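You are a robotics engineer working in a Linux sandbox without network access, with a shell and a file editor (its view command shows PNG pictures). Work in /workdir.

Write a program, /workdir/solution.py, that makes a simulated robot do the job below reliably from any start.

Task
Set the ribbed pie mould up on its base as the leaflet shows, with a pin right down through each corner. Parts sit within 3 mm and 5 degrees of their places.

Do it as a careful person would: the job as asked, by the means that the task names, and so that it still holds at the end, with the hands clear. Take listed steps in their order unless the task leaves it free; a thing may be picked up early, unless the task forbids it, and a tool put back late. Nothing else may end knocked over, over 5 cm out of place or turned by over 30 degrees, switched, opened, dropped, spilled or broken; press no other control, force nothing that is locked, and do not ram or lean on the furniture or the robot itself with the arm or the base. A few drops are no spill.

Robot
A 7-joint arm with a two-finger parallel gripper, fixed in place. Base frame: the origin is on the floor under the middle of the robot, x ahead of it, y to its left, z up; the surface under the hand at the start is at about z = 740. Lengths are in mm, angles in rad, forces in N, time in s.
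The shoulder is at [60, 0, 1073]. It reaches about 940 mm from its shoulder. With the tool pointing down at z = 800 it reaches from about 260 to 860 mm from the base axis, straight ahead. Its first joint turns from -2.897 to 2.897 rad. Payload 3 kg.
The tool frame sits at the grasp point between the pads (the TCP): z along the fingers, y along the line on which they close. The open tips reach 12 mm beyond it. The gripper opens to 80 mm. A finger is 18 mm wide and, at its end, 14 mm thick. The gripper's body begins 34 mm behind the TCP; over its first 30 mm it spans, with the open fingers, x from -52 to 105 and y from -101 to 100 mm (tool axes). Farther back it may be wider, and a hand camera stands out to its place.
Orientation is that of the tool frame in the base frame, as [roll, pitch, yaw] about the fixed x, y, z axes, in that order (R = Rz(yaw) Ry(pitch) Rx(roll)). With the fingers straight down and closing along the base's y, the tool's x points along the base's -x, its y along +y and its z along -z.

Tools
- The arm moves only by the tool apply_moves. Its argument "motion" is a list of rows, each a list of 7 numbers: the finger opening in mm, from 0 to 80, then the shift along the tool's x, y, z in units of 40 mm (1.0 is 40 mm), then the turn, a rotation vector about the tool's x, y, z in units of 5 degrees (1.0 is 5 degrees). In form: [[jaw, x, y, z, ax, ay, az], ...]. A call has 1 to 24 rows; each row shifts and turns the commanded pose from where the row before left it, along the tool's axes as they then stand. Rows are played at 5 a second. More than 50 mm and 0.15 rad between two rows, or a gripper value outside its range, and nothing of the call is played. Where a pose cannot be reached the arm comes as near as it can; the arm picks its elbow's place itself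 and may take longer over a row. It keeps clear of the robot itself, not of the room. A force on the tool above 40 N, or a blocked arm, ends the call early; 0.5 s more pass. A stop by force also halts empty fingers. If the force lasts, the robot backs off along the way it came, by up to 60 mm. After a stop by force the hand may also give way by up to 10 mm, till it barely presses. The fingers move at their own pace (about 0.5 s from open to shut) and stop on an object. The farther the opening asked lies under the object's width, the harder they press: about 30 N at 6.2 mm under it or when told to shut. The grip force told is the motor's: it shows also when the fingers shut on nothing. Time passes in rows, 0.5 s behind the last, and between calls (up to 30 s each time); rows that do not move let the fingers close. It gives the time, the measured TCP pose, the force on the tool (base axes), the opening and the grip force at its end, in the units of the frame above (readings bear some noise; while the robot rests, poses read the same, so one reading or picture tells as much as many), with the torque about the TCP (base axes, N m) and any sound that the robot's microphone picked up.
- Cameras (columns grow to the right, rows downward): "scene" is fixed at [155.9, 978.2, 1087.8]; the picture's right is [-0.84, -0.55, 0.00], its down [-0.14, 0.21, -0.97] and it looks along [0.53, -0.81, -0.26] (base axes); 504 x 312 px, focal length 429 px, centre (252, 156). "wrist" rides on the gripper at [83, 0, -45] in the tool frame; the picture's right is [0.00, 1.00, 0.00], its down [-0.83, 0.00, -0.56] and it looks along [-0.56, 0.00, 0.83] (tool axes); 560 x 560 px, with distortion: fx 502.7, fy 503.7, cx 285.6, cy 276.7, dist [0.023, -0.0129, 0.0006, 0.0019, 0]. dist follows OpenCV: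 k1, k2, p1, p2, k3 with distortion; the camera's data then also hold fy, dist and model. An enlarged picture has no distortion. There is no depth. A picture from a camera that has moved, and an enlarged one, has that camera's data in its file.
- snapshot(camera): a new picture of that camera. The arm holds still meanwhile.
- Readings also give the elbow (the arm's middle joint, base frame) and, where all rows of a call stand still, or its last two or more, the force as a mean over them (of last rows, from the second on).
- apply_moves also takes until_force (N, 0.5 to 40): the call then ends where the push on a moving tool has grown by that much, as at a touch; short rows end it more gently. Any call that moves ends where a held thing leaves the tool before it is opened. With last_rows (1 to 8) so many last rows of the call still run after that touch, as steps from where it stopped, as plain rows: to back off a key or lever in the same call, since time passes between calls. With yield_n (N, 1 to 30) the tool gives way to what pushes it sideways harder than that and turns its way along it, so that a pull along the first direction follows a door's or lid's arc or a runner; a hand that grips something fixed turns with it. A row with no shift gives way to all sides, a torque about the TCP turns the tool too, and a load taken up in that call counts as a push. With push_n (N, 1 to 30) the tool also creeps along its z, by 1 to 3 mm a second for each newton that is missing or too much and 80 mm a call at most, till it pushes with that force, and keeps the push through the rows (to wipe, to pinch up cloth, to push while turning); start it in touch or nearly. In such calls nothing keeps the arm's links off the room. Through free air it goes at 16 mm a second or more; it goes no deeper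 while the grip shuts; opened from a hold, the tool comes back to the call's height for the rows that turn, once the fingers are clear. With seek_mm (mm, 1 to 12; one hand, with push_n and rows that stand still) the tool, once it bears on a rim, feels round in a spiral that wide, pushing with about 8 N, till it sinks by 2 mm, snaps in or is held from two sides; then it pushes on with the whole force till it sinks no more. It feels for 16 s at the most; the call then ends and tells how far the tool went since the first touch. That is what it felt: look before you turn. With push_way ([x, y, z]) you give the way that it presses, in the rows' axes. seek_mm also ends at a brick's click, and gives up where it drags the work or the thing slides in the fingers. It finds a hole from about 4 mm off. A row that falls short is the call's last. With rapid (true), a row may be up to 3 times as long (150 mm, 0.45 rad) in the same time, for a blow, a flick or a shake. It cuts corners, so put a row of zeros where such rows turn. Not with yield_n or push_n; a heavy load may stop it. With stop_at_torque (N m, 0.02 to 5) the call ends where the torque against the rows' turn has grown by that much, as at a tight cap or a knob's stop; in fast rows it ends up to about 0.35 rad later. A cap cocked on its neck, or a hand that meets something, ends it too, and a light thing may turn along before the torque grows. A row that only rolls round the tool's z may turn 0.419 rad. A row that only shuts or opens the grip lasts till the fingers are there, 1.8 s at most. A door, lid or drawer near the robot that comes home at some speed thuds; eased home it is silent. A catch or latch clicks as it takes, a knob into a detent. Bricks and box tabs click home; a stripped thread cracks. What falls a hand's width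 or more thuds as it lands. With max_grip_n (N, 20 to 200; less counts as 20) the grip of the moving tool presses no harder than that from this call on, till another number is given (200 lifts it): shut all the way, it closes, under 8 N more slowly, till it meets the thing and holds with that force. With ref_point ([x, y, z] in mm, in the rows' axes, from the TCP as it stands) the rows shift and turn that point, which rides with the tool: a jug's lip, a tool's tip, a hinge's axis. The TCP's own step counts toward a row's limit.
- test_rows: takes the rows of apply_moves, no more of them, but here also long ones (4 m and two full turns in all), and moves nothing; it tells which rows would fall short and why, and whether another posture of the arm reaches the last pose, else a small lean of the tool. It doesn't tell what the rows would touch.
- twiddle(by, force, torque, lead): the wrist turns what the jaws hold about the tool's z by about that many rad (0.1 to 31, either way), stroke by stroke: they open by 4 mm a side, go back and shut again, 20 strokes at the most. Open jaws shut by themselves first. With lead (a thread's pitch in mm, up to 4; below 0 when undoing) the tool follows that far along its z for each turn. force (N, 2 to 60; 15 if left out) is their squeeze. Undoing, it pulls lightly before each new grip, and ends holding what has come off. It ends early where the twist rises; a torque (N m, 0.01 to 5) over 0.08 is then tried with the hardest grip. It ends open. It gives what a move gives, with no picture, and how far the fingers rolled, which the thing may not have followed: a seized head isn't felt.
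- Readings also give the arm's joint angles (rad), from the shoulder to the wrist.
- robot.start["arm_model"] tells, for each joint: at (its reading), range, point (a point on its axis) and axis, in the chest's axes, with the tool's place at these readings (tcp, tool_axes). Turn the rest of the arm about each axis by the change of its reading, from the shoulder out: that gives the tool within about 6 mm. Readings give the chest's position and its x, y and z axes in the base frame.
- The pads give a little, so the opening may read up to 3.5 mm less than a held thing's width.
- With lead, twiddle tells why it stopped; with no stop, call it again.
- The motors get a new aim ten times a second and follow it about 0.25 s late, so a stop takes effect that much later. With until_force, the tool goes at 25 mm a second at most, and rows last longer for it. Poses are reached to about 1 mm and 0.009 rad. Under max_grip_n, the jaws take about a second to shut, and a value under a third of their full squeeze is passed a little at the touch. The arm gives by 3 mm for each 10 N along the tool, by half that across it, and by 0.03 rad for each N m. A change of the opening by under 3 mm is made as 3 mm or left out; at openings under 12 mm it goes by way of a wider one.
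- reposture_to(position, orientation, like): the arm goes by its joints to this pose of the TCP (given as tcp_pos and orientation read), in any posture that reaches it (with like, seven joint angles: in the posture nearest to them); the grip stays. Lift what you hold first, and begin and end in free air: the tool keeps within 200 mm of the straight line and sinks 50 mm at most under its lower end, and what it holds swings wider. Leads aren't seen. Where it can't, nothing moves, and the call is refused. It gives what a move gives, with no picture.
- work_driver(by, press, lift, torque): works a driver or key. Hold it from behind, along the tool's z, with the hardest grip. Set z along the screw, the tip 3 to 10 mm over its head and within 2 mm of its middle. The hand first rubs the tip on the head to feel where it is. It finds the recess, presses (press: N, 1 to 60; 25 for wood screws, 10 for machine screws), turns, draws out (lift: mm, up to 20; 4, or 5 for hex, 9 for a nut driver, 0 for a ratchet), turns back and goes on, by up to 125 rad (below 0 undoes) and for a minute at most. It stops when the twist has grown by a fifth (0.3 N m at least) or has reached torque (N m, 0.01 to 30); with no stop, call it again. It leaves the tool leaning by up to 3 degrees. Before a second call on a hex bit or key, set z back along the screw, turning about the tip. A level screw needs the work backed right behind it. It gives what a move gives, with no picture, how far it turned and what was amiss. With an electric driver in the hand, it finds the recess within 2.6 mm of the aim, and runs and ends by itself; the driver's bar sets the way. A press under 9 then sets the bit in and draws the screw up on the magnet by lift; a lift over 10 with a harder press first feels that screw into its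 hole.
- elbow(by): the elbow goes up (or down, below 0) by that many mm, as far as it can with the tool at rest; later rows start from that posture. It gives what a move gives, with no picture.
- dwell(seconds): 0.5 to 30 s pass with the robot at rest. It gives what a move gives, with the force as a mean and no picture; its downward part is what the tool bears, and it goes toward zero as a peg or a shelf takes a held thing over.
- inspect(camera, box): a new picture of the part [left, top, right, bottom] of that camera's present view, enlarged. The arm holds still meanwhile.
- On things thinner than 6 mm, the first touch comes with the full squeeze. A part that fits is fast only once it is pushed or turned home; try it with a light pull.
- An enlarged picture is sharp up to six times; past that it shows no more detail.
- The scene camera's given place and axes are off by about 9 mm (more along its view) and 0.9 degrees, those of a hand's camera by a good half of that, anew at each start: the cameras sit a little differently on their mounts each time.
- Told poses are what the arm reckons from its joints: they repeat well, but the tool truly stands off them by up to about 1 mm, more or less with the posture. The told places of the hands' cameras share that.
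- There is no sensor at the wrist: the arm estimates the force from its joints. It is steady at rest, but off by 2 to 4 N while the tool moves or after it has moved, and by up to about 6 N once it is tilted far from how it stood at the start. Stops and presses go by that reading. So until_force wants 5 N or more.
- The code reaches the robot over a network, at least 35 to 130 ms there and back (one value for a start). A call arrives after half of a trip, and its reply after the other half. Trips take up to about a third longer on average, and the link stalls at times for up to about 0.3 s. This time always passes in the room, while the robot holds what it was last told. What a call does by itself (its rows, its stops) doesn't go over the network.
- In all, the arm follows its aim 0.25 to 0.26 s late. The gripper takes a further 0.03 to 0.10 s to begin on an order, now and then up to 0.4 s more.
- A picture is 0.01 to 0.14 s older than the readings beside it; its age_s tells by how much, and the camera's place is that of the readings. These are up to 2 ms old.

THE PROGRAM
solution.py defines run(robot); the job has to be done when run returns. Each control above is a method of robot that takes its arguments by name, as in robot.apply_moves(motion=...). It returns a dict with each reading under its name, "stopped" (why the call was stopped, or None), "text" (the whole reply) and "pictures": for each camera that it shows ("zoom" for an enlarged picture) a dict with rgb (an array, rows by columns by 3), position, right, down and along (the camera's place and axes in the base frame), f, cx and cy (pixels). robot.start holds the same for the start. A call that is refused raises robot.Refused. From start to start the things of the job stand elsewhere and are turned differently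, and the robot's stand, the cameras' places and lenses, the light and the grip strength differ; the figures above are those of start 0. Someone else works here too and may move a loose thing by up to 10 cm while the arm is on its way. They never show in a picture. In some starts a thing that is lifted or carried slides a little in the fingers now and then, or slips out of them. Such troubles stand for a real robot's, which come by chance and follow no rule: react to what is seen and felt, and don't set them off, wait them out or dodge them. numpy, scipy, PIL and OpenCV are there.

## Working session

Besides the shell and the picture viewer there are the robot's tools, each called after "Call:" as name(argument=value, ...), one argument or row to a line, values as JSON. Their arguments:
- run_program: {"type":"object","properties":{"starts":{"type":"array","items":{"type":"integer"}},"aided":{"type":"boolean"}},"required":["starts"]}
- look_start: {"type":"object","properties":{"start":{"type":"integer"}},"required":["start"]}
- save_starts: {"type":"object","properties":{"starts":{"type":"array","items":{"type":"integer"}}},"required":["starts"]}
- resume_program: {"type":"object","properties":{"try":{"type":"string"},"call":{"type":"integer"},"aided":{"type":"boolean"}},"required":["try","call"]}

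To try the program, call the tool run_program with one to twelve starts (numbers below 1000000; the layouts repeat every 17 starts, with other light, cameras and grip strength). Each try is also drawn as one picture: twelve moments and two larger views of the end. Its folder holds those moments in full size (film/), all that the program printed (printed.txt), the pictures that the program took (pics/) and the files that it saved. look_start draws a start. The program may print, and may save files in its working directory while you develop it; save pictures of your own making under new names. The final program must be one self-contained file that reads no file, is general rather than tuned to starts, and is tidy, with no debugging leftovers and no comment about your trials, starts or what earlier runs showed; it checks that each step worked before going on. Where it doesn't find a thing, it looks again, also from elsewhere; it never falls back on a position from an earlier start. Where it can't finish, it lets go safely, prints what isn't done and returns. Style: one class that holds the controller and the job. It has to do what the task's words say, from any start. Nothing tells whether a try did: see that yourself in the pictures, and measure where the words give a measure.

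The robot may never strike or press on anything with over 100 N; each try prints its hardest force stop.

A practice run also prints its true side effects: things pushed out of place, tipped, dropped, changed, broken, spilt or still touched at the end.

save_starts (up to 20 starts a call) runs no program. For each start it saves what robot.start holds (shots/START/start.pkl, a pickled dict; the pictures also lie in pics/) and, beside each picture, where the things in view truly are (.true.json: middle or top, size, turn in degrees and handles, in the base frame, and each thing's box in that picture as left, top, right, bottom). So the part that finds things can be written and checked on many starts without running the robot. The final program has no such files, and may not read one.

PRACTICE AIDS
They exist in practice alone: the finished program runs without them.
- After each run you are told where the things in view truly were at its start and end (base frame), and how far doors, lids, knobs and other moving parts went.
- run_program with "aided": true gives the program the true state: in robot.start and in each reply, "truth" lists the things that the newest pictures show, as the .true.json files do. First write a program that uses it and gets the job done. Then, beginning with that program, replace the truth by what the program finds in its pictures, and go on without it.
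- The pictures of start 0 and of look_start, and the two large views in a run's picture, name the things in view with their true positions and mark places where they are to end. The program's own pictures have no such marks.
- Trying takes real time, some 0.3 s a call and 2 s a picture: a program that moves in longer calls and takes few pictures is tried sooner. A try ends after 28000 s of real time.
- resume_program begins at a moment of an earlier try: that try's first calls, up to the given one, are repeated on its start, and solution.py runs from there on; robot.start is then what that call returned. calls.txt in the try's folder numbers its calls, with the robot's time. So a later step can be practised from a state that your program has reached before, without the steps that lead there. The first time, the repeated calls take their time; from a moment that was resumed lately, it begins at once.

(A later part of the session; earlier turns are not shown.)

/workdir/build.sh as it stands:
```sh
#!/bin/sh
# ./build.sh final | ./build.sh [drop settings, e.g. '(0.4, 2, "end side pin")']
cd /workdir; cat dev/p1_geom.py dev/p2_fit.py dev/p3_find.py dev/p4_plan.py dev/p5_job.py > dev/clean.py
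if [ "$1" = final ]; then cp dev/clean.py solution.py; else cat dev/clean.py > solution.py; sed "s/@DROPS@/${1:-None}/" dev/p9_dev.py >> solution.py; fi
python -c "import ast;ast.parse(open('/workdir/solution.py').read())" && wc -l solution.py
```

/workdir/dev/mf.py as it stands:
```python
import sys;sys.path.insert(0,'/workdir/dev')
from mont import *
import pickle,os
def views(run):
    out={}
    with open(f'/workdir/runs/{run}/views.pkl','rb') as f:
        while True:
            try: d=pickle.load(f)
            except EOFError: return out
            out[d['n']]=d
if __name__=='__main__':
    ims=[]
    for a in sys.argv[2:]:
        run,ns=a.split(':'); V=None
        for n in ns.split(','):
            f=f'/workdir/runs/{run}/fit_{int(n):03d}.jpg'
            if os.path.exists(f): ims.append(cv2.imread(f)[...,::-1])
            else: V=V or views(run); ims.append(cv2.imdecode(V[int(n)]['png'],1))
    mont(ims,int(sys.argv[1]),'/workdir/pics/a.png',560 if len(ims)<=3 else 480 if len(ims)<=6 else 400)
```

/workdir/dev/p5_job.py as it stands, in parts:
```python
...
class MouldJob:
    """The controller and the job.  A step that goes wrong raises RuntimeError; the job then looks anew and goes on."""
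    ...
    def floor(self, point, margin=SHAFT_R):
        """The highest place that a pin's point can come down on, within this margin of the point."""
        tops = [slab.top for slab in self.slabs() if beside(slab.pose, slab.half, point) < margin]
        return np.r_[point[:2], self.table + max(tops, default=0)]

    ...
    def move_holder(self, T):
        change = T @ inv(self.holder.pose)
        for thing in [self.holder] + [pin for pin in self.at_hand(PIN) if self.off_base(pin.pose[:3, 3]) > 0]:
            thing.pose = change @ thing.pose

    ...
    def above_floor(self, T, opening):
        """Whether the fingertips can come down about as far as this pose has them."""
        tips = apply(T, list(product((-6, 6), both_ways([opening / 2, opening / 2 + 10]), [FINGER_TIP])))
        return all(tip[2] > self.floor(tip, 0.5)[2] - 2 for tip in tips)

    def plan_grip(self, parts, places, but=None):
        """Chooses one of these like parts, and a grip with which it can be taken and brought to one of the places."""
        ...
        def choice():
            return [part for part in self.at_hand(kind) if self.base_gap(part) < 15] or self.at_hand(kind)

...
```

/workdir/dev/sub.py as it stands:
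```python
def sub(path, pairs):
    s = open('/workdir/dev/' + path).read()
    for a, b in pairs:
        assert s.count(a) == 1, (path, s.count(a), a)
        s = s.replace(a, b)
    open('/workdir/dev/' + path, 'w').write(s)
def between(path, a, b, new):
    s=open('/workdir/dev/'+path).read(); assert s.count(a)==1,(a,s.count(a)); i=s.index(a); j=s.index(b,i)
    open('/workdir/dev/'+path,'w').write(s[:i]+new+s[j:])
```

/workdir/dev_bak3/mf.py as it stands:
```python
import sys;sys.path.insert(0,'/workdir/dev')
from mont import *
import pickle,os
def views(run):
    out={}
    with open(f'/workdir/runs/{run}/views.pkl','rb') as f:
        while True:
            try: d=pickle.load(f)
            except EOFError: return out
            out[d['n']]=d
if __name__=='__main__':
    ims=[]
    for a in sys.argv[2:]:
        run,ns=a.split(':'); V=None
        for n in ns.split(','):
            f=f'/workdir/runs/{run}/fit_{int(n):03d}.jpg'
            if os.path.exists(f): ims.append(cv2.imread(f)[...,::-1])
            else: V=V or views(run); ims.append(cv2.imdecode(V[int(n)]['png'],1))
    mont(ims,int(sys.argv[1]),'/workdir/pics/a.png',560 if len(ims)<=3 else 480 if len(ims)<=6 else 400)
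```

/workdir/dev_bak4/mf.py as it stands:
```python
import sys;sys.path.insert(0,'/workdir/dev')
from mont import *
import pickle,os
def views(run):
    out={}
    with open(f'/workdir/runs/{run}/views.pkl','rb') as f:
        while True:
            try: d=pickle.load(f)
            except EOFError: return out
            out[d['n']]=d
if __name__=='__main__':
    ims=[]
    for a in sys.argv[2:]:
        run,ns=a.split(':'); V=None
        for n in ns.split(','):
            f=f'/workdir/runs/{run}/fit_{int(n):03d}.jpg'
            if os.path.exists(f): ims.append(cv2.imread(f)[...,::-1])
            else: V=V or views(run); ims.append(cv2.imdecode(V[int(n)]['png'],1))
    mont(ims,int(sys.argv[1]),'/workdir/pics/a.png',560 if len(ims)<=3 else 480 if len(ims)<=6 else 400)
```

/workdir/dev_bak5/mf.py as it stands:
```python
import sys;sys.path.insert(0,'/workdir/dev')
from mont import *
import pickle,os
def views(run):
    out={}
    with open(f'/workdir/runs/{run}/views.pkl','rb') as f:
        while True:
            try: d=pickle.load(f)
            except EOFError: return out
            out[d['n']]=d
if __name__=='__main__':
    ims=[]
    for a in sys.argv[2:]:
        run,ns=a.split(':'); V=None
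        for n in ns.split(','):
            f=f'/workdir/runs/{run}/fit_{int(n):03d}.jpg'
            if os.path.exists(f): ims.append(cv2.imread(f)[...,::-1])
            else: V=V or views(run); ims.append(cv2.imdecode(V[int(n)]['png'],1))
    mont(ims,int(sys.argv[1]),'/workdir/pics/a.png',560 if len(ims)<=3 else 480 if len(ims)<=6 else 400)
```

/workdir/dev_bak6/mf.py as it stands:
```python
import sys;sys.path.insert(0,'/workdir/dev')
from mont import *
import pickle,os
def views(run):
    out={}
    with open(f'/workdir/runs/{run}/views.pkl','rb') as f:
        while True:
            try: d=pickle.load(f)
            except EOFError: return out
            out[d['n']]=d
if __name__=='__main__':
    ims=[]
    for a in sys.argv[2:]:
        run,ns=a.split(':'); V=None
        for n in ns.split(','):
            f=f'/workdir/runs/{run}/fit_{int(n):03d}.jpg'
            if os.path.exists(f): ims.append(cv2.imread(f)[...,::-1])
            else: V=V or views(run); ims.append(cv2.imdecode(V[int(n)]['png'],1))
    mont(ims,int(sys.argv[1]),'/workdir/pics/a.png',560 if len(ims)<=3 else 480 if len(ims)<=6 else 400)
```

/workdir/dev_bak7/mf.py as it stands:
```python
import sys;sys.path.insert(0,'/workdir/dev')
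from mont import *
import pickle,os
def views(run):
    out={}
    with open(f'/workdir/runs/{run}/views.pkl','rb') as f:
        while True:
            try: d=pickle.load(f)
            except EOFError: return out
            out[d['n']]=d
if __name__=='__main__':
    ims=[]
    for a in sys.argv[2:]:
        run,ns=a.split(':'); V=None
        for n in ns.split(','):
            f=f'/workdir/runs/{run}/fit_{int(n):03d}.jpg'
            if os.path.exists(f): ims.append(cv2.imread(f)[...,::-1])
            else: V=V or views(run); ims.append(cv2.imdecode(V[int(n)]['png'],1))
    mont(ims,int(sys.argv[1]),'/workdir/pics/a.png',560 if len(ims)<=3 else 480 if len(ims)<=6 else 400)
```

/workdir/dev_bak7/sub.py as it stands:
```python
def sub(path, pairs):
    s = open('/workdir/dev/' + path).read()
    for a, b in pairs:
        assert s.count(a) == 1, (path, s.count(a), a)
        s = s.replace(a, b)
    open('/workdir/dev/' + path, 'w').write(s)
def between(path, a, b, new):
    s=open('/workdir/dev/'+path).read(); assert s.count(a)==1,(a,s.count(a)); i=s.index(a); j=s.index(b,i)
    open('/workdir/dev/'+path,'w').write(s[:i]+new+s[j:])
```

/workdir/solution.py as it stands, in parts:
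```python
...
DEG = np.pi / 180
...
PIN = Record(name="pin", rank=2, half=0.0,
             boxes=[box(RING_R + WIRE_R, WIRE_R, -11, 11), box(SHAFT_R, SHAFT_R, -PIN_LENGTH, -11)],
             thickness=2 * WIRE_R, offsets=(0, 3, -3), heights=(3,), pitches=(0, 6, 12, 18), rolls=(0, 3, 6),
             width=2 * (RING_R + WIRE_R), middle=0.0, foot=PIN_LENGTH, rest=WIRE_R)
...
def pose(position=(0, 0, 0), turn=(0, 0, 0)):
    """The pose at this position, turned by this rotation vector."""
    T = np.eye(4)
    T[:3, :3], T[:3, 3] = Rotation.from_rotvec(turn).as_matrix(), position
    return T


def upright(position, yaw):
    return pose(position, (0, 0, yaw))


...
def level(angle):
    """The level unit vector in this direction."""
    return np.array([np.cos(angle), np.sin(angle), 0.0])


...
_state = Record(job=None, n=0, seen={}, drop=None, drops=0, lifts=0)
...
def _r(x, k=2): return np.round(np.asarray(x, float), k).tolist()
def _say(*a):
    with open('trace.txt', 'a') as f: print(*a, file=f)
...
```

```bash
cd /workdir; sed -n '141,153p;233,241p;328,341p;1181,1196p' runs/044_start0/trace.txt | cut -c1-250; python dev/mf.py 3 044_start0:27,28,41
```

```text
> stand_up 
> take 
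  #69 t121.4 travel<reach rows 9 [409.0, 299.3, 846.8] F [-0.6, 1.5, 0.1] op 79.8 q [0.8, 0.2, -0.1, 2.6, -0.3, 0.3, -0.6]  
  look v27 #70
   fit fit_lying v27 flat_outline sup 0.63 n 144 d [-0.21, 0.0, -0.82] [-0.0, 0.21, -0.0] eff 0.0
  #71 t124.6 glide<take rows 6 [408.5, 298.6, 785.6] F [-1.3, 0.4, -1.1] op 79.8 q [0.8, 0.4, -0.1, 2.5, -0.3, 0.2, -0.6]  
  look v28 #72
   fit fit_lying v28 flat_outline sup 0.82 n 144 d [0.07, -0.0, 1.04] [0.0, -0.22, 0.0] eff 0.0
  #73 t126.3 glide<touch_down rows 3 [408.5, 299.0, 764.6] F [-0.3, -0.2, 1.2] op 79.8 q [0.8, 0.4, -0.2, 2.5, -0.4, 0.1, -0.5]  
  #74 t128.7 glide<touch_down rows 12 [407.8, 298.4, 759.4] F [0.7, 0.1, 1.8] op 79.8 q [0.8, 0.4, -0.2, 2.5, -0.4, 0.1, -0.5] STOP stopped in row 9: the force on the tool changed by as much a 
  #75 t129.5 glide<rise rows 1 [407.8, 298.4, 759.5] F [0.4, 0.2, 1.8] op 79.8 q [0.9, 0.4, -0.2, 2.5, -0.4, 0.1, -0.5]  
! take: the fingers met something on their way to the end
! stand_up: the fingers met something on their way to the end
> drag end 
  #108 t212.2 jaws<drag rows 3 [468.6, 241.0, 915.7] F [-1.5, 0.4, 1.5] op 0.0 q [0.7, 0.0, -0.2, 2.5, 0.1, 0.6, -1.9]  
  #109 t216.8 travel<reach rows 20 [409.6, 288.5, 850.9] F [-0.6, -0.4, 0.5] op 0.0 q [0.7, 0.2, -0.0, 2.6, 0.0, 0.4, 0.7]  
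  #110 t220.7 glide<touch_down rows 9 [410.5, 288.5, 769.6] F [-0.2, 0.6, -0.6] op 0.0 q [0.8, 0.4, -0.1, 2.5, 0.1, 0.2, 0.6]  
  #111 t223.1 glide<touch_down rows 16 [410.6, 288.4, 763.7] F [-1.7, 0.3, 1.0] op 0.0 q [0.8, 0.4, -0.1, 2.5, 0.1, 0.2, 0.6] STOP stopped in row 9: the force on the tool changed by as much a 
  #112 t223.9 glide<rise rows 1 [410.6, 288.4, 764.0] F [-0.7, 1.1, -0.4] op 0.0 q [0.8, 0.4, -0.1, 2.5, 0.1, 0.2, 0.6]  
  #113 t225.9 drag<rescue rows 23 [411.7, 299.9, 760.7] F [-1.2, 0.0, -0.5] op 0.0 q [0.8, 0.4, -0.1, 2.5, 0.1, 0.2, 0.6] STOP stopped in row 7: the force on the tool passed its limit at  
  #114 t227.4 glide<rise rows 4 [411.2, 299.6, 850.0] F [0.3, 2.1, -0.4] op 0.0 q [0.8, 0.2, -0.1, 2.5, 0.0, 0.4, 0.7]  
> seek
  #159 t346.2 glide<rise rows 1 [476.9, 92.0, 758.4] F [-1.3, 3.2, 0.8] op 44.2 q [0.5, 0.4, -0.2, 2.5, 1.2, 0.2, -0.4]  
  #160 t351.6 glide<meet_edge rows 24 [492.9, 135.5, 759.4] F [-2.4, 0.1, -1.1] op 44.2 q [0.6, 0.5, -0.2, 2.5, 1.1, 0.2, -0.3]  
  #161 t355.1 glide<meet_edge rows 17 [501.2, 155.0, 760.0] F [-3.4, -2.5, 0.3] op 44.6 q [0.7, 0.5, -0.2, 2.4, 1.1, 0.2, -0.2] STOP stopped in row 14: the force on the tool changed by as much  
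  #162 t356.0 glide<raise_wall rows 1 [499.9, 153.0, 760.2] F [-1.3, -0.8, -0.1] op 44.2 q [0.7, 0.5, -0.2, 2.4, 1.1, 0.2, -0.2]  
  #163 t357.3 glide<rise rows 5 [499.9, 152.8, 758.4] F [-2.4, -1.6, 2.2] op 44.2 q [0.7, 0.5, -0.2, 2.4, 1.1, 0.2, -0.2] STOP stopped in row 3: the force on the tool changed by as much a 
  #164 t358.1 glide<rise rows 1 [500.0, 152.8, 758.6] F [-1.6, -1.3, 0.5] op 44.2 q [0.7, 0.5, -0.2, 2.4, 1.1, 0.2, -0.2]  
> swing_up    
  #165 t359.8 glide<meet_edge rows 24 [501.3, 156.1, 758.6] F [-1.7, -0.2, 0.3] op 44.2 q [0.7, 0.5, -0.2, 2.4, 1.1, 0.2, -0.2] STOP stopped in row 5: the force on the tool changed by as much a 
  #166 t364.2 swing_up<raise_wall rows 19 [503.2, 160.4, 781.5] F [-4.5, -4.3, 0.6] op 44.4 q [0.7, 0.4, -0.3, 2.4, 1.0, 0.3, -0.1]  
  #167 t366.4 swing_up<raise_wall rows 8 [506.6, 169.8, 795.4] F [-3.1, 1.7, -0.8] op 43.5 q [0.7, 0.4, -0.3, 2.4, 0.9, 0.3, -0.0]  
  #168 t368.2 glide<raise_wall rows 6 [511.8, 183.4, 792.9] F [-2.2, 1.3, 0.3] op 43.5 q [0.8, 0.4, -0.3, 2.4, 0.9, 0.3, 0.0]  
  #169 t369.7 jaws<lift rows 3 [511.7, 183.9, 793.1] F [0.1, 1.8, 0.3] op 0.0 q [0.8, 0.4, -0.3, 2.4, 0.9, 0.3, 0.0]  
! raise_wall: the fingers did not close on the end
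! stand_up: the fingers did not close on the end
> take 
  #542 t1063.5 travel<reach rows 14 [685.2, 18.8, 914.6] F [-2.8, -1.2, 1.4] op 24.8 q [-0.2, 0.4, 0.2, 1.9, -0.2, 0.8, -1.7]  
  look v140 #543
   fit track_holder v140 box_outline sup 0.93 n 80 d [-0.49, 0.56, 0.19] [0.0, 0.0, 0.24] eff 0.2
  #544 t1066.7 glide<take rows 5 [684.8, 18.5, 854.9] F [-1.5, -1.0, 0.0] op 24.8 q [-0.2, 0.5, 0.2, 1.9, -0.2, 0.7, -1.6]  
  look v141 #545
   fit track_holder v141 box_outline sup 0.92 n 81 d [-0.05, 0.11, 0.26] [0.0, 0.0, -0.06] eff 0.1
  #546 t1068.7 glide<take rows 3 [684.2, 17.3, 826.1] F [-0.8, -1.0, 0.0] op 24.8 q [-0.2, 0.6, 0.2, 1.9, -0.2, 0.6, -1.6]  
  look v142 #547
   fit track_holder v142 box_outline sup 0.92 n 64 d [-0.16, -0.08, 0.04] [0.0, 0.0, -0.03] eff 0.0
   settled [[-0.3, -0.4, 0.61]]
  #548 t1069.8 jaws<lift rows 3 [685.1, 17.0, 827.0] F [-0.4, -0.5, 0.6] op 4.4 q [-0.2, 0.6, 0.2, 1.9, -0.2, 0.6, -1.6] STOP stopped in row 1: the force on the tool passed its limit at  
  #549 t1071.2 glide<lift rows 4 [685.2, 18.5, 862.9] F [-2.4, 0.8, -1.3] op 4.4 q [-0.2, 0.5, 0.2, 1.9, -0.2, 0.7, -1.6]  
  #550 t1072.4 glide<lift rows 3 [684.6, 19.3, 933.3] F [-1.3, 3.0, -1.3] op 4.4 q [-0.2, 0.4, 0.3, 1.9, -0.2, 0.8, -1.7]  
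> put_pin
> hover 
```

View /workdir/pics/a.png

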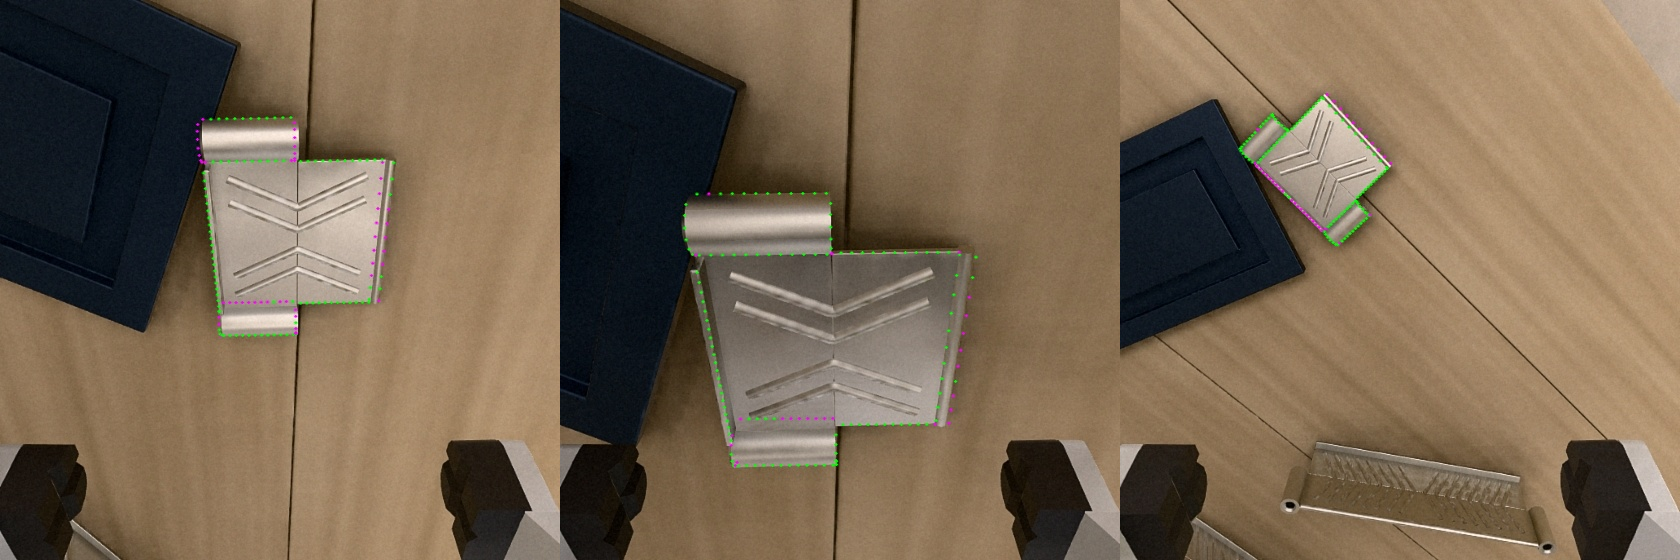

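```bash
cd /workdir; sed -n '343,368p;517,584p' runs/044_start10/trace.txt | grep -v "fit seated\|  seat\|inhand" | sed 's/ q \[.*\] / /' | cut -c1-160; python dev/mf.py 3 044_start10:67,71,72
```

```text
> swing_up    
  #177 t354.4 glide<meet_edge rows 24 [761.7, 92.1, 757.8] F [0.8, -1.6, 0.6] op 44.5 STOP stopped in row 8: the force on the tool changed by as much a 
  #178 t358.8 swing_up<raise_wall rows 19 [760.6, 99.4, 781.0] F [0.3, 0.5, 0.2] op 44.1  
  #179 t360.9 swing_up<raise_wall rows 8 [760.6, 107.1, 794.9] F [-1.1, 0.0, 1.1] op 44.1  
  #180 t362.7 glide<raise_wall rows 6 [759.1, 120.3, 791.2] F [0.8, 0.3, 1.5] op 44.1  
  #181 t364.1 jaws<lift rows 3 [759.2, 119.8, 791.2] F [1.6, -1.9, 1.7] op 3.4  
  #182 t365.4 glide<lift rows 4 [759.6, 115.4, 825.2] F [0.4, -0.2, -0.1] op 3.4  
  #183 t366.6 glide<lift rows 3 [759.2, 106.4, 874.9] F [0.4, 0.7, 0.6] op 3.4  
  #184 t367.9 glide<raise_wall rows 3 [759.6, 106.2, 890.6] F [0.1, 1.2, 0.1] op 3.4  
  TRUTH mould base [695.0, 188.0, 744.0] -172.0 0
  TRUTH mould end [606.0, 176.0, 774.0] -83.0 0
  look v48 #185
   fit raise_wall v48 wall_outline sup 0.79 n 167 d [-0.06, 0.4, -1.26] [0.24, -1.0, 0.42] eff 1.5
  loose [('pin', [666.0, -137.0, 821.0]), ('pin', [670.0, -93.0, 821.0]), ('pin', [675.0, -48.0, 821.0]), ('pin', [680.0, -3.0, 821.0]), ('side', [564.0, 407.0,
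> put_wall
> hover  
  #186 t372.0 travel<reach rows 13 [787.5, 187.2, 872.7] F [-0.8, -0.7, 1.5] op 3.4  
  look v49 #187
   fit measure_held v49 wall_outline sup 0.72 n 167 d [-0.13, 0.19, 0.08] [0.09, 0.1, 0.2] eff 0.5
   fit track_base v49 mould_outline sup 0.36 n 48 d [-0.47, -3.69, -0.16] [0.0, 0.0, -0.21] eff 1.6
   fit track_base v49 box_outline sup 0.09 n 47 d [0.18, -1.43, -0.12] [0.0, 0.0, -0.13] eff 1.0
> refind_base
  #188 t375.9 travel<look_from rows 16 [707.6, 177.9, 1011.8] F [0.6, 0.4, 0.9] op 3.4  
  look v50 #189
  #253 t475.2 settle<settle rows 3 [658.0, 232.8, 799.3] F [0.4, 0.3, 0.3] op 3.4  
  #254 t476.4 settle<settle rows 3 [657.9, 233.5, 800.2] F [0.5, -0.7, 0.9] op 3.4  
  #255 t477.5 settle<settle rows 3 [657.8, 232.1, 799.7] F [-0.2, 0.4, 1.0] op 3.4  
   settled [[-0.13, -0.84, -0.13], [-0.13, -0.81, 0.07]]
  #256 t479.5 glide<put_wall rows 7 [660.1, 218.9, 799.6] F [-0.1, 0.4, 0.5] op 3.4  
   height 7.87 xy [0.44, -0.19]
  #257 t481.9 glide<rise rows 13 [659.8, 218.8, 792.7] F [-1.4, 0.0, 4.1] op 3.4 STOP stopped in row 9: the force on the tool changed by as much a 
   height 0.97 xy [0.13, -0.25]
   height 0.97 xy [0.13, -0.25]
  #258 t482.7 glide<rise rows 1 [659.7, 218.8, 793.2] F [0.2, 0.3, 0.8] op 3.4  
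> release
  #259 t484.1 jaws<release rows 3 [659.9, 219.2, 793.6] F [0.2, 0.6, 1.8] op 16.3  
  #260 t485.2 glide<rise rows 3 [659.7, 219.1, 824.2] F [-0.4, 0.8, 0.0] op 16.3  
  #261 t486.4 glide<rise rows 3 [659.1, 218.8, 873.5] F [0.0, 0.4, 1.4] op 16.3  
> check
  #262 t490.2 travel<look_from rows 16 [703.0, 151.7, 971.3] F [-0.9, 0.5, 0.6] op 80.2  
  TRUTH mould side [691.0, 224.0, 774.0] -172.0 0
  look v67 #263
   fit track_base v67 mould_outline sup 0.90 n 832 d [-0.07, -0.15, 0.89] [0.0, 0.0, -0.06] eff 1.6
   fit track_base v67 box_outline sup 0.92 n 75 d [0.19, -0.07, -0.12] [0.0, 0.0, -0.1] eff 0.1
> pick pin
> count_pins
  #264 t494.5 travel<look_from rows 16 [589.1, -64.8, 985.0] F [0.3, 0.8, 0.9] op 80.2  
  look v68 #266
   fit ring_at v68 ring_outline sup 0.79 n 62 d [1.2, -1.74, 0.09] [0.0, 0.0, -0.45] eff 1.0
   fit ring_at v68 ring_outline sup 0.97 n 62 d [1.34, -0.53, 0.02] [0.0, 0.0, 0.19] eff 0.3
   fit ring_at v68 ring_outline sup 0.98 n 62 d [1.52, -1.73, 0.09] [0.0, 0.0, -0.08] eff 1.0
   fit ring_at v68 ring_outline sup 0.97 n 62 d [1.6, -0.68, 0.04] [0.0, 0.0, 0.26] eff 0.4
> plan_grip  
  grip ([666.0, -136.0, 824.0], [0.0, 0.0, 3.0], 'lean', [-1.0, 0.0, 0.0], 'reach', 180.55, 'op', 24.4) cpu 2.9
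> take 
  #267 t502.7 travel<reach rows 14 [666.5, -136.3, 914.8] F [0.4, -0.2, 2.0] op 23.9  
  look v69 #268
   fit track_holder v69 box_outline sup 0.95 n 99 d [-0.29, 0.29, 0.1] [0.0, 0.0, 0.15] eff 0.1
  #269 t505.7 glide<take rows 6 [665.8, -136.2, 854.1] F [0.0, 0.0, 1.2] op 23.9  
  look v70 #270
   fit track_holder v70 box_outline sup 0.95 n 84 d [0.08, 0.02, 0.31] [0.0, 0.0, -0.1] eff 0.2
  #271 t507.6 glide<take rows 3 [665.9, -136.4, 824.6] F [-0.3, 0.0, 0.9] op 23.9  
  look v71 #272
   fit track_holder v71 box_outline sup 0.99 n 42 d [0.28, 0.23, 0.04] [0.0, 0.0, -0.0] eff 0.0
  #273 t508.8 settle<settle rows 3 [665.9, -135.9, 824.5] F [0.2, 0.8, 1.8] op 23.9  
   settled [[0.16, -0.12, -0.1]]
  #274 t510.2 jaws<lift rows 3 [665.9, -135.9, 824.6] F [0.1, 0.8, 1.9] op 4.6  
  #275 t511.6 glide<lift rows 4 [665.5, -135.3, 859.5] F [0.2, 0.5, 1.7] op 4.6  
  #276 t512.7 glide<lift rows 3 [665.3, -133.6, 929.1] F [0.8, 1.1, 0.5] op 4.6  
  #277 t515.9 travel<reach rows 13 [670.6, 202.4, 924.8] F [1.0, 2.3, 0.9] op 4.6  
  ** DEV DROP at row 1
  #278 t518.7 put_pin<put_in rows 9 [670.7, 201.9, 924.8] F [0.7, 1.9, 1.1] op 0.0  heard: thud
> regroup
> check
  #279 t522.3 travel<look_from rows 15 [703.6, 151.1, 970.8] F [0.3, 0.1, 1.3] op 80.2  
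  TRUTH mould side [704.0, 119.0, 749.0] -172.0 95
  TRUTH brass ring pin [690.0, 183.0, 750.0] 63.0 90
  look v72 #280
   fit track_base v72 mould_outline sup 0.53 n 836 d [-0.49, -0.23, -0.21] [0.0, 0.0, -0.02] eff 0.1
   fit track_base v72 box_outline sup 0.34 n 69 d [-0.1, 0.61, -0.1] [0.0, 0.0, 0.1] eff 0.2
> refind_base
  #281 t525.9 travel<look_from rows 14 [643.7, 169.1, 988.5] F [0.4, 0.1, 1.9] op 80.2  
  look v73 #282
   fit track_base v73 mould_outline sup 0.57 n 934 d [-0.7, 0.27, -0.19] [0.0, 0.0, 0.04] eff 0.1
```

View /workdir/pics/a.png

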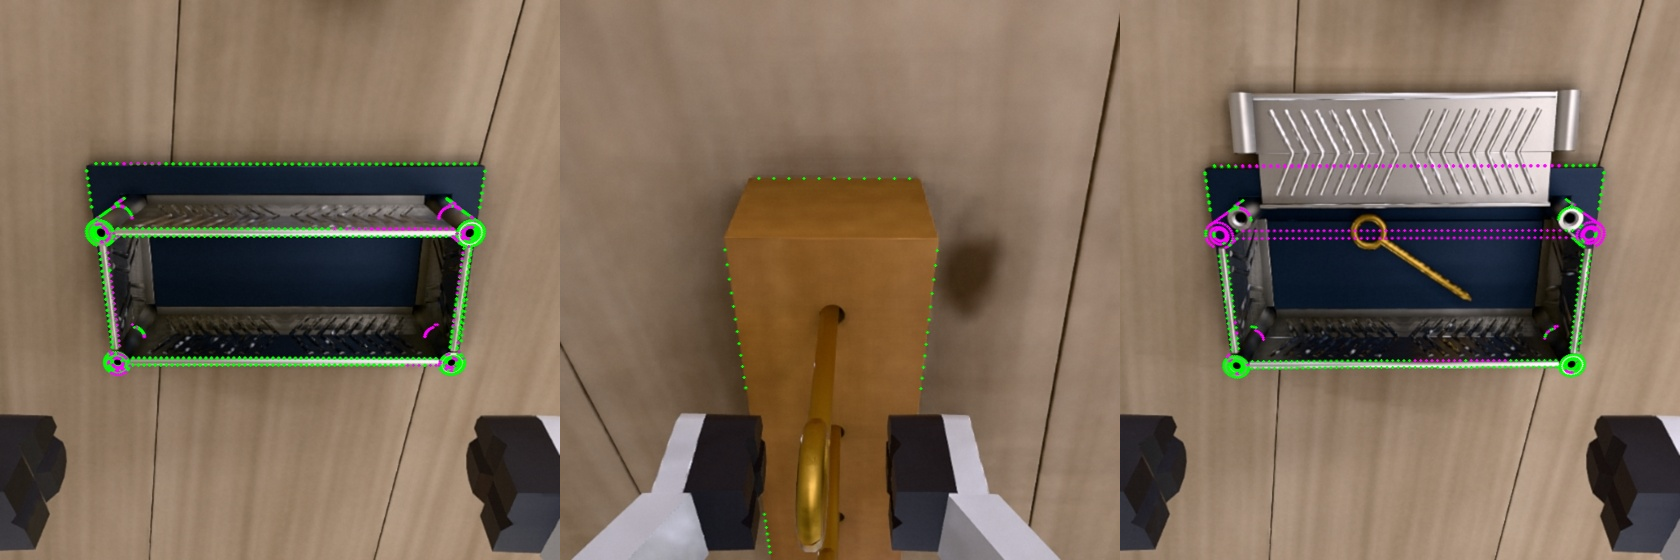

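```bash
cd /workdir; cat > /tmp/e4.py <<'E'
exec(open('/workdir/dev/sub.py').read())
sub('p5_job.py', [("self.floor(tip, 0.5)[2] - 2 for tip", "self.floor(tip, 0.5)[2] - 1 for tip")])
E
python /tmp/e4.py; cat > dev/x12.py <<'E'
# things are elsewhere than believed: one wall, the holder, the base
_take_one, _hover = MouldJob.take_one, MouldJob.hover
def _move(rng, at):
    by = rng.uniform(25, 100) * level(rng.uniform(0, 6.28)); turn = rng.uniform(-0.35, 0.35)
    _say('  ** DEV DROP moved', _r(by, 0), _r(turn / DEG, 0))
    return pose(at + by) @ upright((0, 0, 0), turn) @ pose(-at)
def take_one(self, kind, parts, places):
    _state.t = getattr(_state, 't', 0) + 1
    rng = np.random.default_rng(int(self.homes[0][0, 3])); a, b = rng.integers(1, 5), rng.integers(6, 9)
    rng = np.random.default_rng(int(self.homes[0][0, 3]) + _state.t)
    if _state.t == a and kind is not PIN:
        plan = self.plan_grip(parts, places)
        if plan: plan.part.pose = _move(rng, plan.part.pose[:3, 3]) @ plan.part.pose; parts = [plan.part]
    if _state.t == b and kind is PIN: self.move_holder(_move(rng, self.holder.pose[:3, 3]) @ self.holder.pose)
    _take_one(self, kind, parts, places)
def hover(self, *a):
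    _state.h = getattr(_state, 'h', 0) + 1
    rng = np.random.default_rng(int(self.homes[0][1, 3]) + 1000)
    if _state.h in rng.choice(8, 2, replace=False) + 1: self.base = _move(np.random.default_rng(int(self.homes[0][0, 3]) + 50 + _state.h), self.base[:3, 3]) @ self.base
    return _hover(self, *a)
MouldJob.take_one, MouldJob.hover = take_one, hover
E
./build.sh && cat dev/x12.py >> solution.py
```

```text
2218 solution.py
```

Call:
run_program(
  starts=[1,2,4,5,9,11,14,16],
  aided=true,
)

```text
start 1: the program ran to its end; ended at 498 s after 324 calls; force stops 0; side effects: none; picture: runs/045_start1/film.png
truly, at the start (base frame, mm): mould base middle [619.0, 313.0, 744.0], turned -155.0 degrees; mould end middle [695.0, 57.0, 771.0], turned -92.0 degrees; mould side middle [533.0, 570.0, 771.0], turned -88.0 degrees; mould end middle [556.0, 115.0, 771.0], turned -51.0 degrees; mould side middle [677.0, 538.0, 771.0], turned -85.0 degrees; brass ring pin middle [810.0, 168.0, 790.0], turned -77.0 degrees; brass ring pin middle [821.0, 124.0, 790.0], turned -77.0 degrees; brass ring pin middle [830.0, 80.0, 790.0], turned -77.0 degrees; brass ring pin middle [841.0, 36.0, 790.0], turned -77.0 degrees
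truly, at the end (base frame, mm): mould base middle [619.0, 313.0, 744.0], turned -155.0 degrees; mould end middle [701.0, 352.0, 774.0], turned -65.0 degrees; mould side middle [633.0, 280.0, 774.0], turned -155.0 degrees; mould end middle [537.0, 276.0, 774.0], turned -66.0 degrees; mould side middle [533.0, 570.0, 771.0], turned -89.0 degrees; brass ring pin middle [810.0, 168.0, 790.0], turned -77.0 degrees; brass ring pin middle [821.0, 124.0, 790.0], turned -77.0 degrees; brass ring pin middle [830.0, 80.0, 790.0], turned -77.0 degrees; brass ring pin middle [841.0, 36.0, 790.0], turned -77.0 degrees
Setback: the end is not where it was.
Setback: the base is no longer where it was.
Setback: the base is no longer where it was.
Setback: the base is no longer where it was.
Setback: the base is no longer where it was.
Setback: the base is no longer where it was.
Setback: the base is no longer where it was.
Setback: the base is no longer where it was.
Setback: the base is no longer where it was.
Setback: the base is no longer where it was.
Setback: the base is no longer where it was.
Setback: the base is no longer where it was.
Setback: the base is no longer where it was.
Setback: the base is no longer where it was.
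Setback: the base is no longer where it was.
Setback: the base is no longer where it was.
Setback: the base is no longer where it was.
Setback: the base is no longer where it was.
Setback: the base is no longer where it was.
Setback: the base is no longer where it was.
Setback: not all parts sit where they were put.
Not done: 1 end(s), 1 side(s), 4 pin(s) not in place.
SCORE 3/8 worst [308.9, 78.0, 2.0]
dev drops 0

start 2: the program ran to its end; ended at 452 s after 288 calls; force stops 0; side effects: none; picture: runs/045_start2/film.png
truly, at the start (base frame, mm): mould base middle [620.0, 324.0, 744.0], turned 177.0 degrees; mould end middle [536.0, 180.0, 771.0], turned -123.0 degrees; mould side middle [455.0, 500.0, 771.0], turned -54.0 degrees; mould end middle [555.0, 60.0, 771.0], turned -64.0 degrees; mould side middle [683.0, 592.0, 771.0], turned -113.0 degrees; brass ring pin middle [676.0, 153.0, 790.0], turned -78.0 degrees; brass ring pin middle [686.0, 109.0, 790.0], turned -78.0 degrees; brass ring pin middle [695.0, 65.0, 790.0], turned -78.0 degrees; brass ring pin middle [706.0, 22.0, 790.0], turned -78.0 degrees; pin holder middle [690.0, 86.0, 758.0], turned -78.0 degrees
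truly, at the end (base frame, mm): mould base middle [620.0, 324.0, 744.0], turned 177.0 degrees; mould end middle [709.0, 318.0, 774.0], turned -93.0 degrees; mould side middle [620.0, 360.0, 774.0], turned -3.0 degrees; mould end middle [529.0, 329.0, 774.0], turned 87.0 degrees; mould side middle [616.0, 288.0, 774.0], turned -3.0 degrees; brass ring pin middle [710.0, 354.0, 787.0], turned -3.0 degrees; brass ring pin middle [526.0, 293.0, 787.0], turned -3.0 degrees; brass ring pin middle [706.0, 283.0, 787.0], turned -3.0 degrees; brass ring pin middle [530.0, 365.0, 787.0], turned -4.0 degrees; pin holder middle [690.0, 86.0, 758.0], turned -78.0 degrees; leaflet middle [943.0, 361.0, 873.0], turned -102.0 degrees
Setback: the side is not where it was.
Setback: the pin is not where it was.
The mould is set up.
SCORE 8/8 worst [2.3, 1.0, 2.0]
dev drops 0

start 4: the program ran to its end; ended at 847 s after 497 calls; force stops 0; side effects: none; picture: runs/045_start4/film.png
truly, at the start (base frame, mm): mould base middle [584.0, 276.0, 744.0], turned 6.0 degrees; mould end middle [522.0, 141.0, 771.0], turned -127.0 degrees; mould side middle [548.0, 518.0, 771.0], turned -58.0 degrees; mould end middle [589.0, 58.0, 771.0], turned -89.0 degrees; mould side middle [708.0, 552.0, 771.0], turned -64.0 degrees; brass ring pin middle [669.0, 99.0, 790.0], turned -70.0 degrees
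truly, at the end (base frame, mm): mould base middle [585.0, 276.0, 744.0], turned 7.0 degrees; mould end middle [496.0, 266.0, 774.0], turned -82.0 degrees; mould side middle [591.0, 240.0, 774.0], turned -173.0 degrees; mould end middle [675.0, 285.0, 774.0], turned 97.0 degrees; mould side middle [581.0, 311.0, 774.0], turned -174.0 degrees; brass ring pin middle [491.0, 301.0, 787.0], turned -174.0 degrees; brass ring pin middle [670.0, 321.0, 787.0], turned -173.0 degrees; brass ring pin middle [501.0, 229.0, 787.0], turned -174.0 degrees; brass ring pin middle [680.0, 250.0, 787.0], turned 6.0 degrees; pin holder middle [693.0, 36.0, 758.0], turned -70.0 degrees; leaflet middle [936.0, 200.0, 873.0], turned -106.0 degrees
Setback: the end is not where it was.
Setback: the pin is not where it was.
Setback: the pin slipped out of the fingers.
Setback: the pin slipped out of the fingers.
The mould is set up.
SCORE 8/8 worst [2.1, 1.0, 3.0]
dev drops 0

start 5: the program ran to its end; ended at 786 s after 801 calls; force stops 0; side effects: pm pin0 is still touched; picture: runs/045_start5/film.png
truly, at the start (base frame, mm): mould base middle [542.0, 292.0, 744.0], turned 134.0 degrees; mould end middle [502.0, 79.0, 771.0], turned -98.0 degrees; mould side middle [557.0, 590.0, 771.0], turned -105.0 degrees; mould end middle [647.0, 69.0, 771.0], turned -86.0 degrees; mould side middle [645.0, 601.0, 771.0], turned -84.0 degrees; brass ring pin middle [779.0, 129.0, 790.0], turned -117.0 degrees; brass ring pin middle [759.0, 89.0, 790.0], turned -117.0 degrees; brass ring pin middle [738.0, 49.0, 790.0], turned -117.0 degrees; brass ring pin middle [718.0, 9.0, 790.0], turned -117.0 degrees; pin holder middle [747.0, 69.0, 758.0], turned -117.0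 degrees
truly, at the end (base frame, mm): mould base middle [542.0, 292.0, 744.0], turned 134.0 degrees; mould end middle [605.0, 226.0, 774.0], turned -137.0 degrees; mould side middle [569.0, 316.0, 774.0], turned -46.0 degrees; mould end middle [481.0, 357.0, 774.0], turned -136.0 degrees; mould side middle [517.0, 266.0, 774.0], turned -47.0 degrees; brass ring pin middle [785.0, 240.0, 974.0], turned -135.0 degrees; leaflet middle [972.0, 388.0, 873.0], turned -95.0 degrees; pin holder middle [748.0, 69.0, 758.0], turned -117.0 degrees
k: the base is no longer where it was.
Setback: the base is no longer where it was.
Setback: the base is no longer where it was.
Setback: the base is no longer where it was.
Setback: the base is no longer where it was.
Setback: the base is no longer where it was.
Setback: the base is no longer where it was.
Setback: the base is no longer where it was.
Setback: the base is no longer where it was.
Setback: the base is no longer where it was.
Setback: the base is no longer where it was.
Setback: the base is no longer where it was.
Setback: the base is no longer where it was.
Setback: the base is no longer where it was.
Setback: the base is no longer where it was.
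Setback: the base is no longer where it was.
Setback: the base is no longer where it was.
Setback: the base is no longer where it was.
Setback: the base is no longer where it was.
Setback: the base is no longer where it was.
Setback: the base is no longer where it was.
Setback: the base is no longer where it was.
Setback: the base is no longer where it was.
Setback: the base is no longer where it was.
Setback: the base is no longer where it was.
Setback: the base is no longer where it was.
Setback: the base is no longer where it was.
Setback: the base is no longer where it was.
Setback: the base is no longer where it was.
Setback: the base is no longer where it was.
Setback: the base is no longer where it was.
Setback: the base is no longer where it was.
Setback: the base is no longer where it was.
Setback: the base is no longer where it was.
Setback: the base is no longer where it was.
Setback: the base is no longer where it was.
Setback: the base is no longer where it was.
Setback: the base is no longer where it was.
Setback: the base is no longer where it was.
Setback: the base is no longer where it was.
Setback: the base is no longer where it was.
Setback: the base is no longer where it was.
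Setback: the base is no longer where it was.
Setback: the base is no longer where it was.
Setback: the base is no longer where it was.
Setback: the base is no longer where it was.
Setback: the base is no longer where it was.
Setback: the base is no longer where it was.
Setback: the base is no longer where it was.
Setback: the base is no longer where it was.
Setback: the base is no longer where it was.
Setback: the base is no longer where it was.
Setback: the base is no longer where it was.
Setback: the base is no longer where it was.
EXC KeyError('dev call cap')
SCORE 6/8 worst [242.9, 89.0, 8.0]
dev drops 0

start 9: the program ran to its end; ended at 494 s after 320 calls; force stops 0; side effects: none; picture: runs/045_start9/film.png
truly, at the start (base frame, mm): mould base middle [382.0, 444.0, 744.0], turned -5.0 degrees; mould end middle [547.0, 314.0, 771.0], turned -31.0 degrees; mould side middle [283.0, 728.0, 771.0], turned -52.0 degrees; mould end middle [573.0, 346.0, 771.0], turned -39.0 degrees; mould side middle [388.0, 690.0, 771.0], turned -42.0 degrees; brass ring pin middle [568.0, 519.0, 790.0], turned -20.0 degrees; brass ring pin middle [611.0, 504.0, 790.0], turned -20.0 degrees; brass ring pin middle [653.0, 488.0, 790.0], turned -20.0 degrees; brass ring pin middle [695.0, 474.0, 790.0], turned -20.0 degrees; pin holder middle [633.0, 495.0, 758.0], turned -20.0 degrees
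truly, at the end (base frame, mm): mould base middle [382.0, 444.0, 744.0], turned -5.0 degrees; mould end middle [472.0, 436.0, 774.0], turned 86.0 degrees; mould side middle [379.0, 408.0, 774.0], turned -5.0 degrees; mould end middle [292.0, 451.0, 774.0], turned -95.0 degrees; mould side middle [385.0, 480.0, 774.0], turned -5.0 degrees; brass ring pin middle [289.0, 415.0, 787.0], turned -5.0 degrees; brass ring pin middle [295.0, 487.0, 787.0], turned -5.0 degrees; brass ring pin middle [475.0, 472.0, 787.0], turned 175.0 degrees; brass ring pin middle [469.0, 401.0, 787.0], turned -4.0 degrees; pin holder middle [632.0, 497.0, 758.0], turned -19.0 degrees
Setback: the end is not where it was.
Setback: the pin slipped out of the fingers.
Setback: the pin is not where it was.
The mould is set up.
SCORE 8/8 worst [1.0, 1.0, 2.0]
dev drops 0

start 11: the program ran to its end; ended at 464 s after 289 calls; force stops 0; side effects: none; picture: runs/045_start11/film.png
truly, at the start (base frame, mm): mould base middle [597.0, 169.0, 744.0], turned -164.0 degrees; mould end middle [716.0, -62.0, 771.0], turned -121.0 degrees; mould side middle [641.0, 385.0, 771.0], turned -70.0 degrees; mould end middle [635.0, -5.0, 771.0], turned -58.0 degrees; mould side middle [702.0, 491.0, 771.0], turned -89.0 degrees; brass ring pin middle [788.0, 66.0, 790.0], turned -87.0 degrees; brass ring pin middle [791.0, 21.0, 790.0], turned -87.0 degrees
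truly, at the end (base frame, mm): mould base middle [597.0, 169.0, 744.0], turned -164.0 degrees; mould end middle [684.0, 195.0, 774.0], turned -73.0 degrees; mould side middle [607.0, 135.0, 774.0], turned -164.0 degrees; mould end middle [511.0, 144.0, 774.0], turned -74.0 degrees; mould side middle [587.0, 204.0, 774.0], turned -163.0 degrees; brass ring pin middle [521.0, 109.0, 787.0], turned 16.0 degrees; brass ring pin middle [693.0, 160.0, 787.0], turned 16.0 degrees; brass ring pin middle [500.0, 178.0, 787.0], turned 16.0 degrees; brass ring pin middle [673.0, 229.0, 787.0], turned 16.0 degrees; pin holder middle [792.0, -1.0, 758.0], turned -87.0 degrees; leaflet middle [946.0, 328.0, 873.0], turned -81.0 degrees
Setback: the end is not where it was.
Setback: the pin is not where it was.
The mould is set up.
SCORE 8/8 worst [1.3, 1.0, 2.0]
dev drops 0

start 14: the program ran to its end; ended at 1472 s after 801 calls; force stops 0; side effects: none; picture: runs/045_start14/film.png
truly, at the start (base frame, mm): mould base middle [535.0, 156.0, 744.0], turned -66.0 degrees; mould end middle [563.0, -85.0, 771.0], turned -78.0 degrees; mould side middle [535.0, 413.0, 771.0], turned -69.0 degrees; mould end middle [695.0, 46.0, 771.0], turned -93.0 degrees; mould side middle [714.0, 396.0, 771.0], turned -62.0 degrees; brass ring pin middle [815.0, 43.0, 790.0], turned -85.0 degrees; brass ring pin middle [820.0, -2.0, 790.0], turned -85.0 degrees; brass ring pin middle [824.0, -47.0, 790.0], turned -85.0 degrees; brass ring pin middle [829.0, -91.0, 790.0], turned -85.0 degrees
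truly, at the end (base frame, mm): mould base middle [535.0, 156.0, 744.0], turned -66.0 degrees; mould end middle [571.0, 73.0, 774.0], turned -156.0 degrees; mould side middle [503.0, 140.0, 774.0], turned -66.0 degrees; mould end middle [499.0, 237.0, 774.0], turned -156.0 degrees; mould side middle [568.0, 169.0, 774.0], turned -66.0 degrees; brass ring pin middle [467.0, 223.0, 787.0], turned -66.0 degrees; brass ring pin middle [539.0, 57.0, 787.0], turned 114.0 degrees; brass ring pin middle [531.0, 252.0, 787.0], turned -66.0 degrees; brass ring pin middle [606.0, 87.0, 787.0], turned -66.0 degrees; pin holder middle [821.0, -25.0, 758.0], turned -85.0 degrees
Setback: the side is not where it was.
Setback: the pin did not go down through the corner.
Setback: not all parts sit where they were put.
Setback: the pin slipped out of the fingers.
Setback: the side slipped out of the fingers.
Setback: the pin slipped out of the fingers.
Setback: the pin slipped out of the fingers.
EXC KeyError('dev call cap')
SCORE 7/8 worst [75.0, 1.0, 2.0]
dev drops 0

start 16: the program ran to its end; ended at 466 s after 291 calls; force stops 0; side effects: none; picture: runs/045_start16/film.png
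truly, at the start (base frame, mm): mould base middle [527.0, 244.0, 744.0], turned -110.0 degrees; mould end middle [681.0, 155.0, 771.0], turned -117.0 degrees; mould side middle [538.0, 510.0, 771.0], turned -69.0 degrees; mould end middle [614.0, 46.0, 771.0], turned -108.0 degrees; mould side middle [679.0, 485.0, 771.0], turned -81.0 degrees; brass ring pin middle [814.0, 155.0, 790.0], turned -102.0 degrees; brass ring pin middle [805.0, 111.0, 790.0], turned -102.0 degrees; brass ring pin middle [794.0, 67.0, 790.0], turned -102.0 degrees; brass ring pin middle [786.0, 23.0, 790.0], turned -102.0 degrees
truly, at the end (base frame, mm): mould base middle [527.0, 245.0, 744.0], turned -110.0 degrees; mould end middle [558.0, 330.0, 774.0], turned -20.0 degrees; mould side middle [561.0, 234.0, 774.0], turned -110.0 degrees; mould end middle [496.0, 160.0, 774.0], turned -20.0 degrees; mould side middle [493.0, 258.0, 774.0], turned -110.0 degrees; brass ring pin middle [592.0, 318.0, 787.0], turned -110.0 degrees; brass ring pin middle [525.0, 343.0, 787.0], turned -110.0 degrees; brass ring pin middle [530.0, 149.0, 787.0], turned -110.0 degrees; brass ring pin middle [462.0, 173.0, 787.0], turned -110.0 degrees; pin holder middle [798.0, 88.0, 758.0], turned -103.0 degrees
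Setback: the side is not where it was.
Setback: the pin is not where it was.
The mould is set up.
SCORE 8/8 worst [1.5, 0.0, 2.0]
dev drops 0
```

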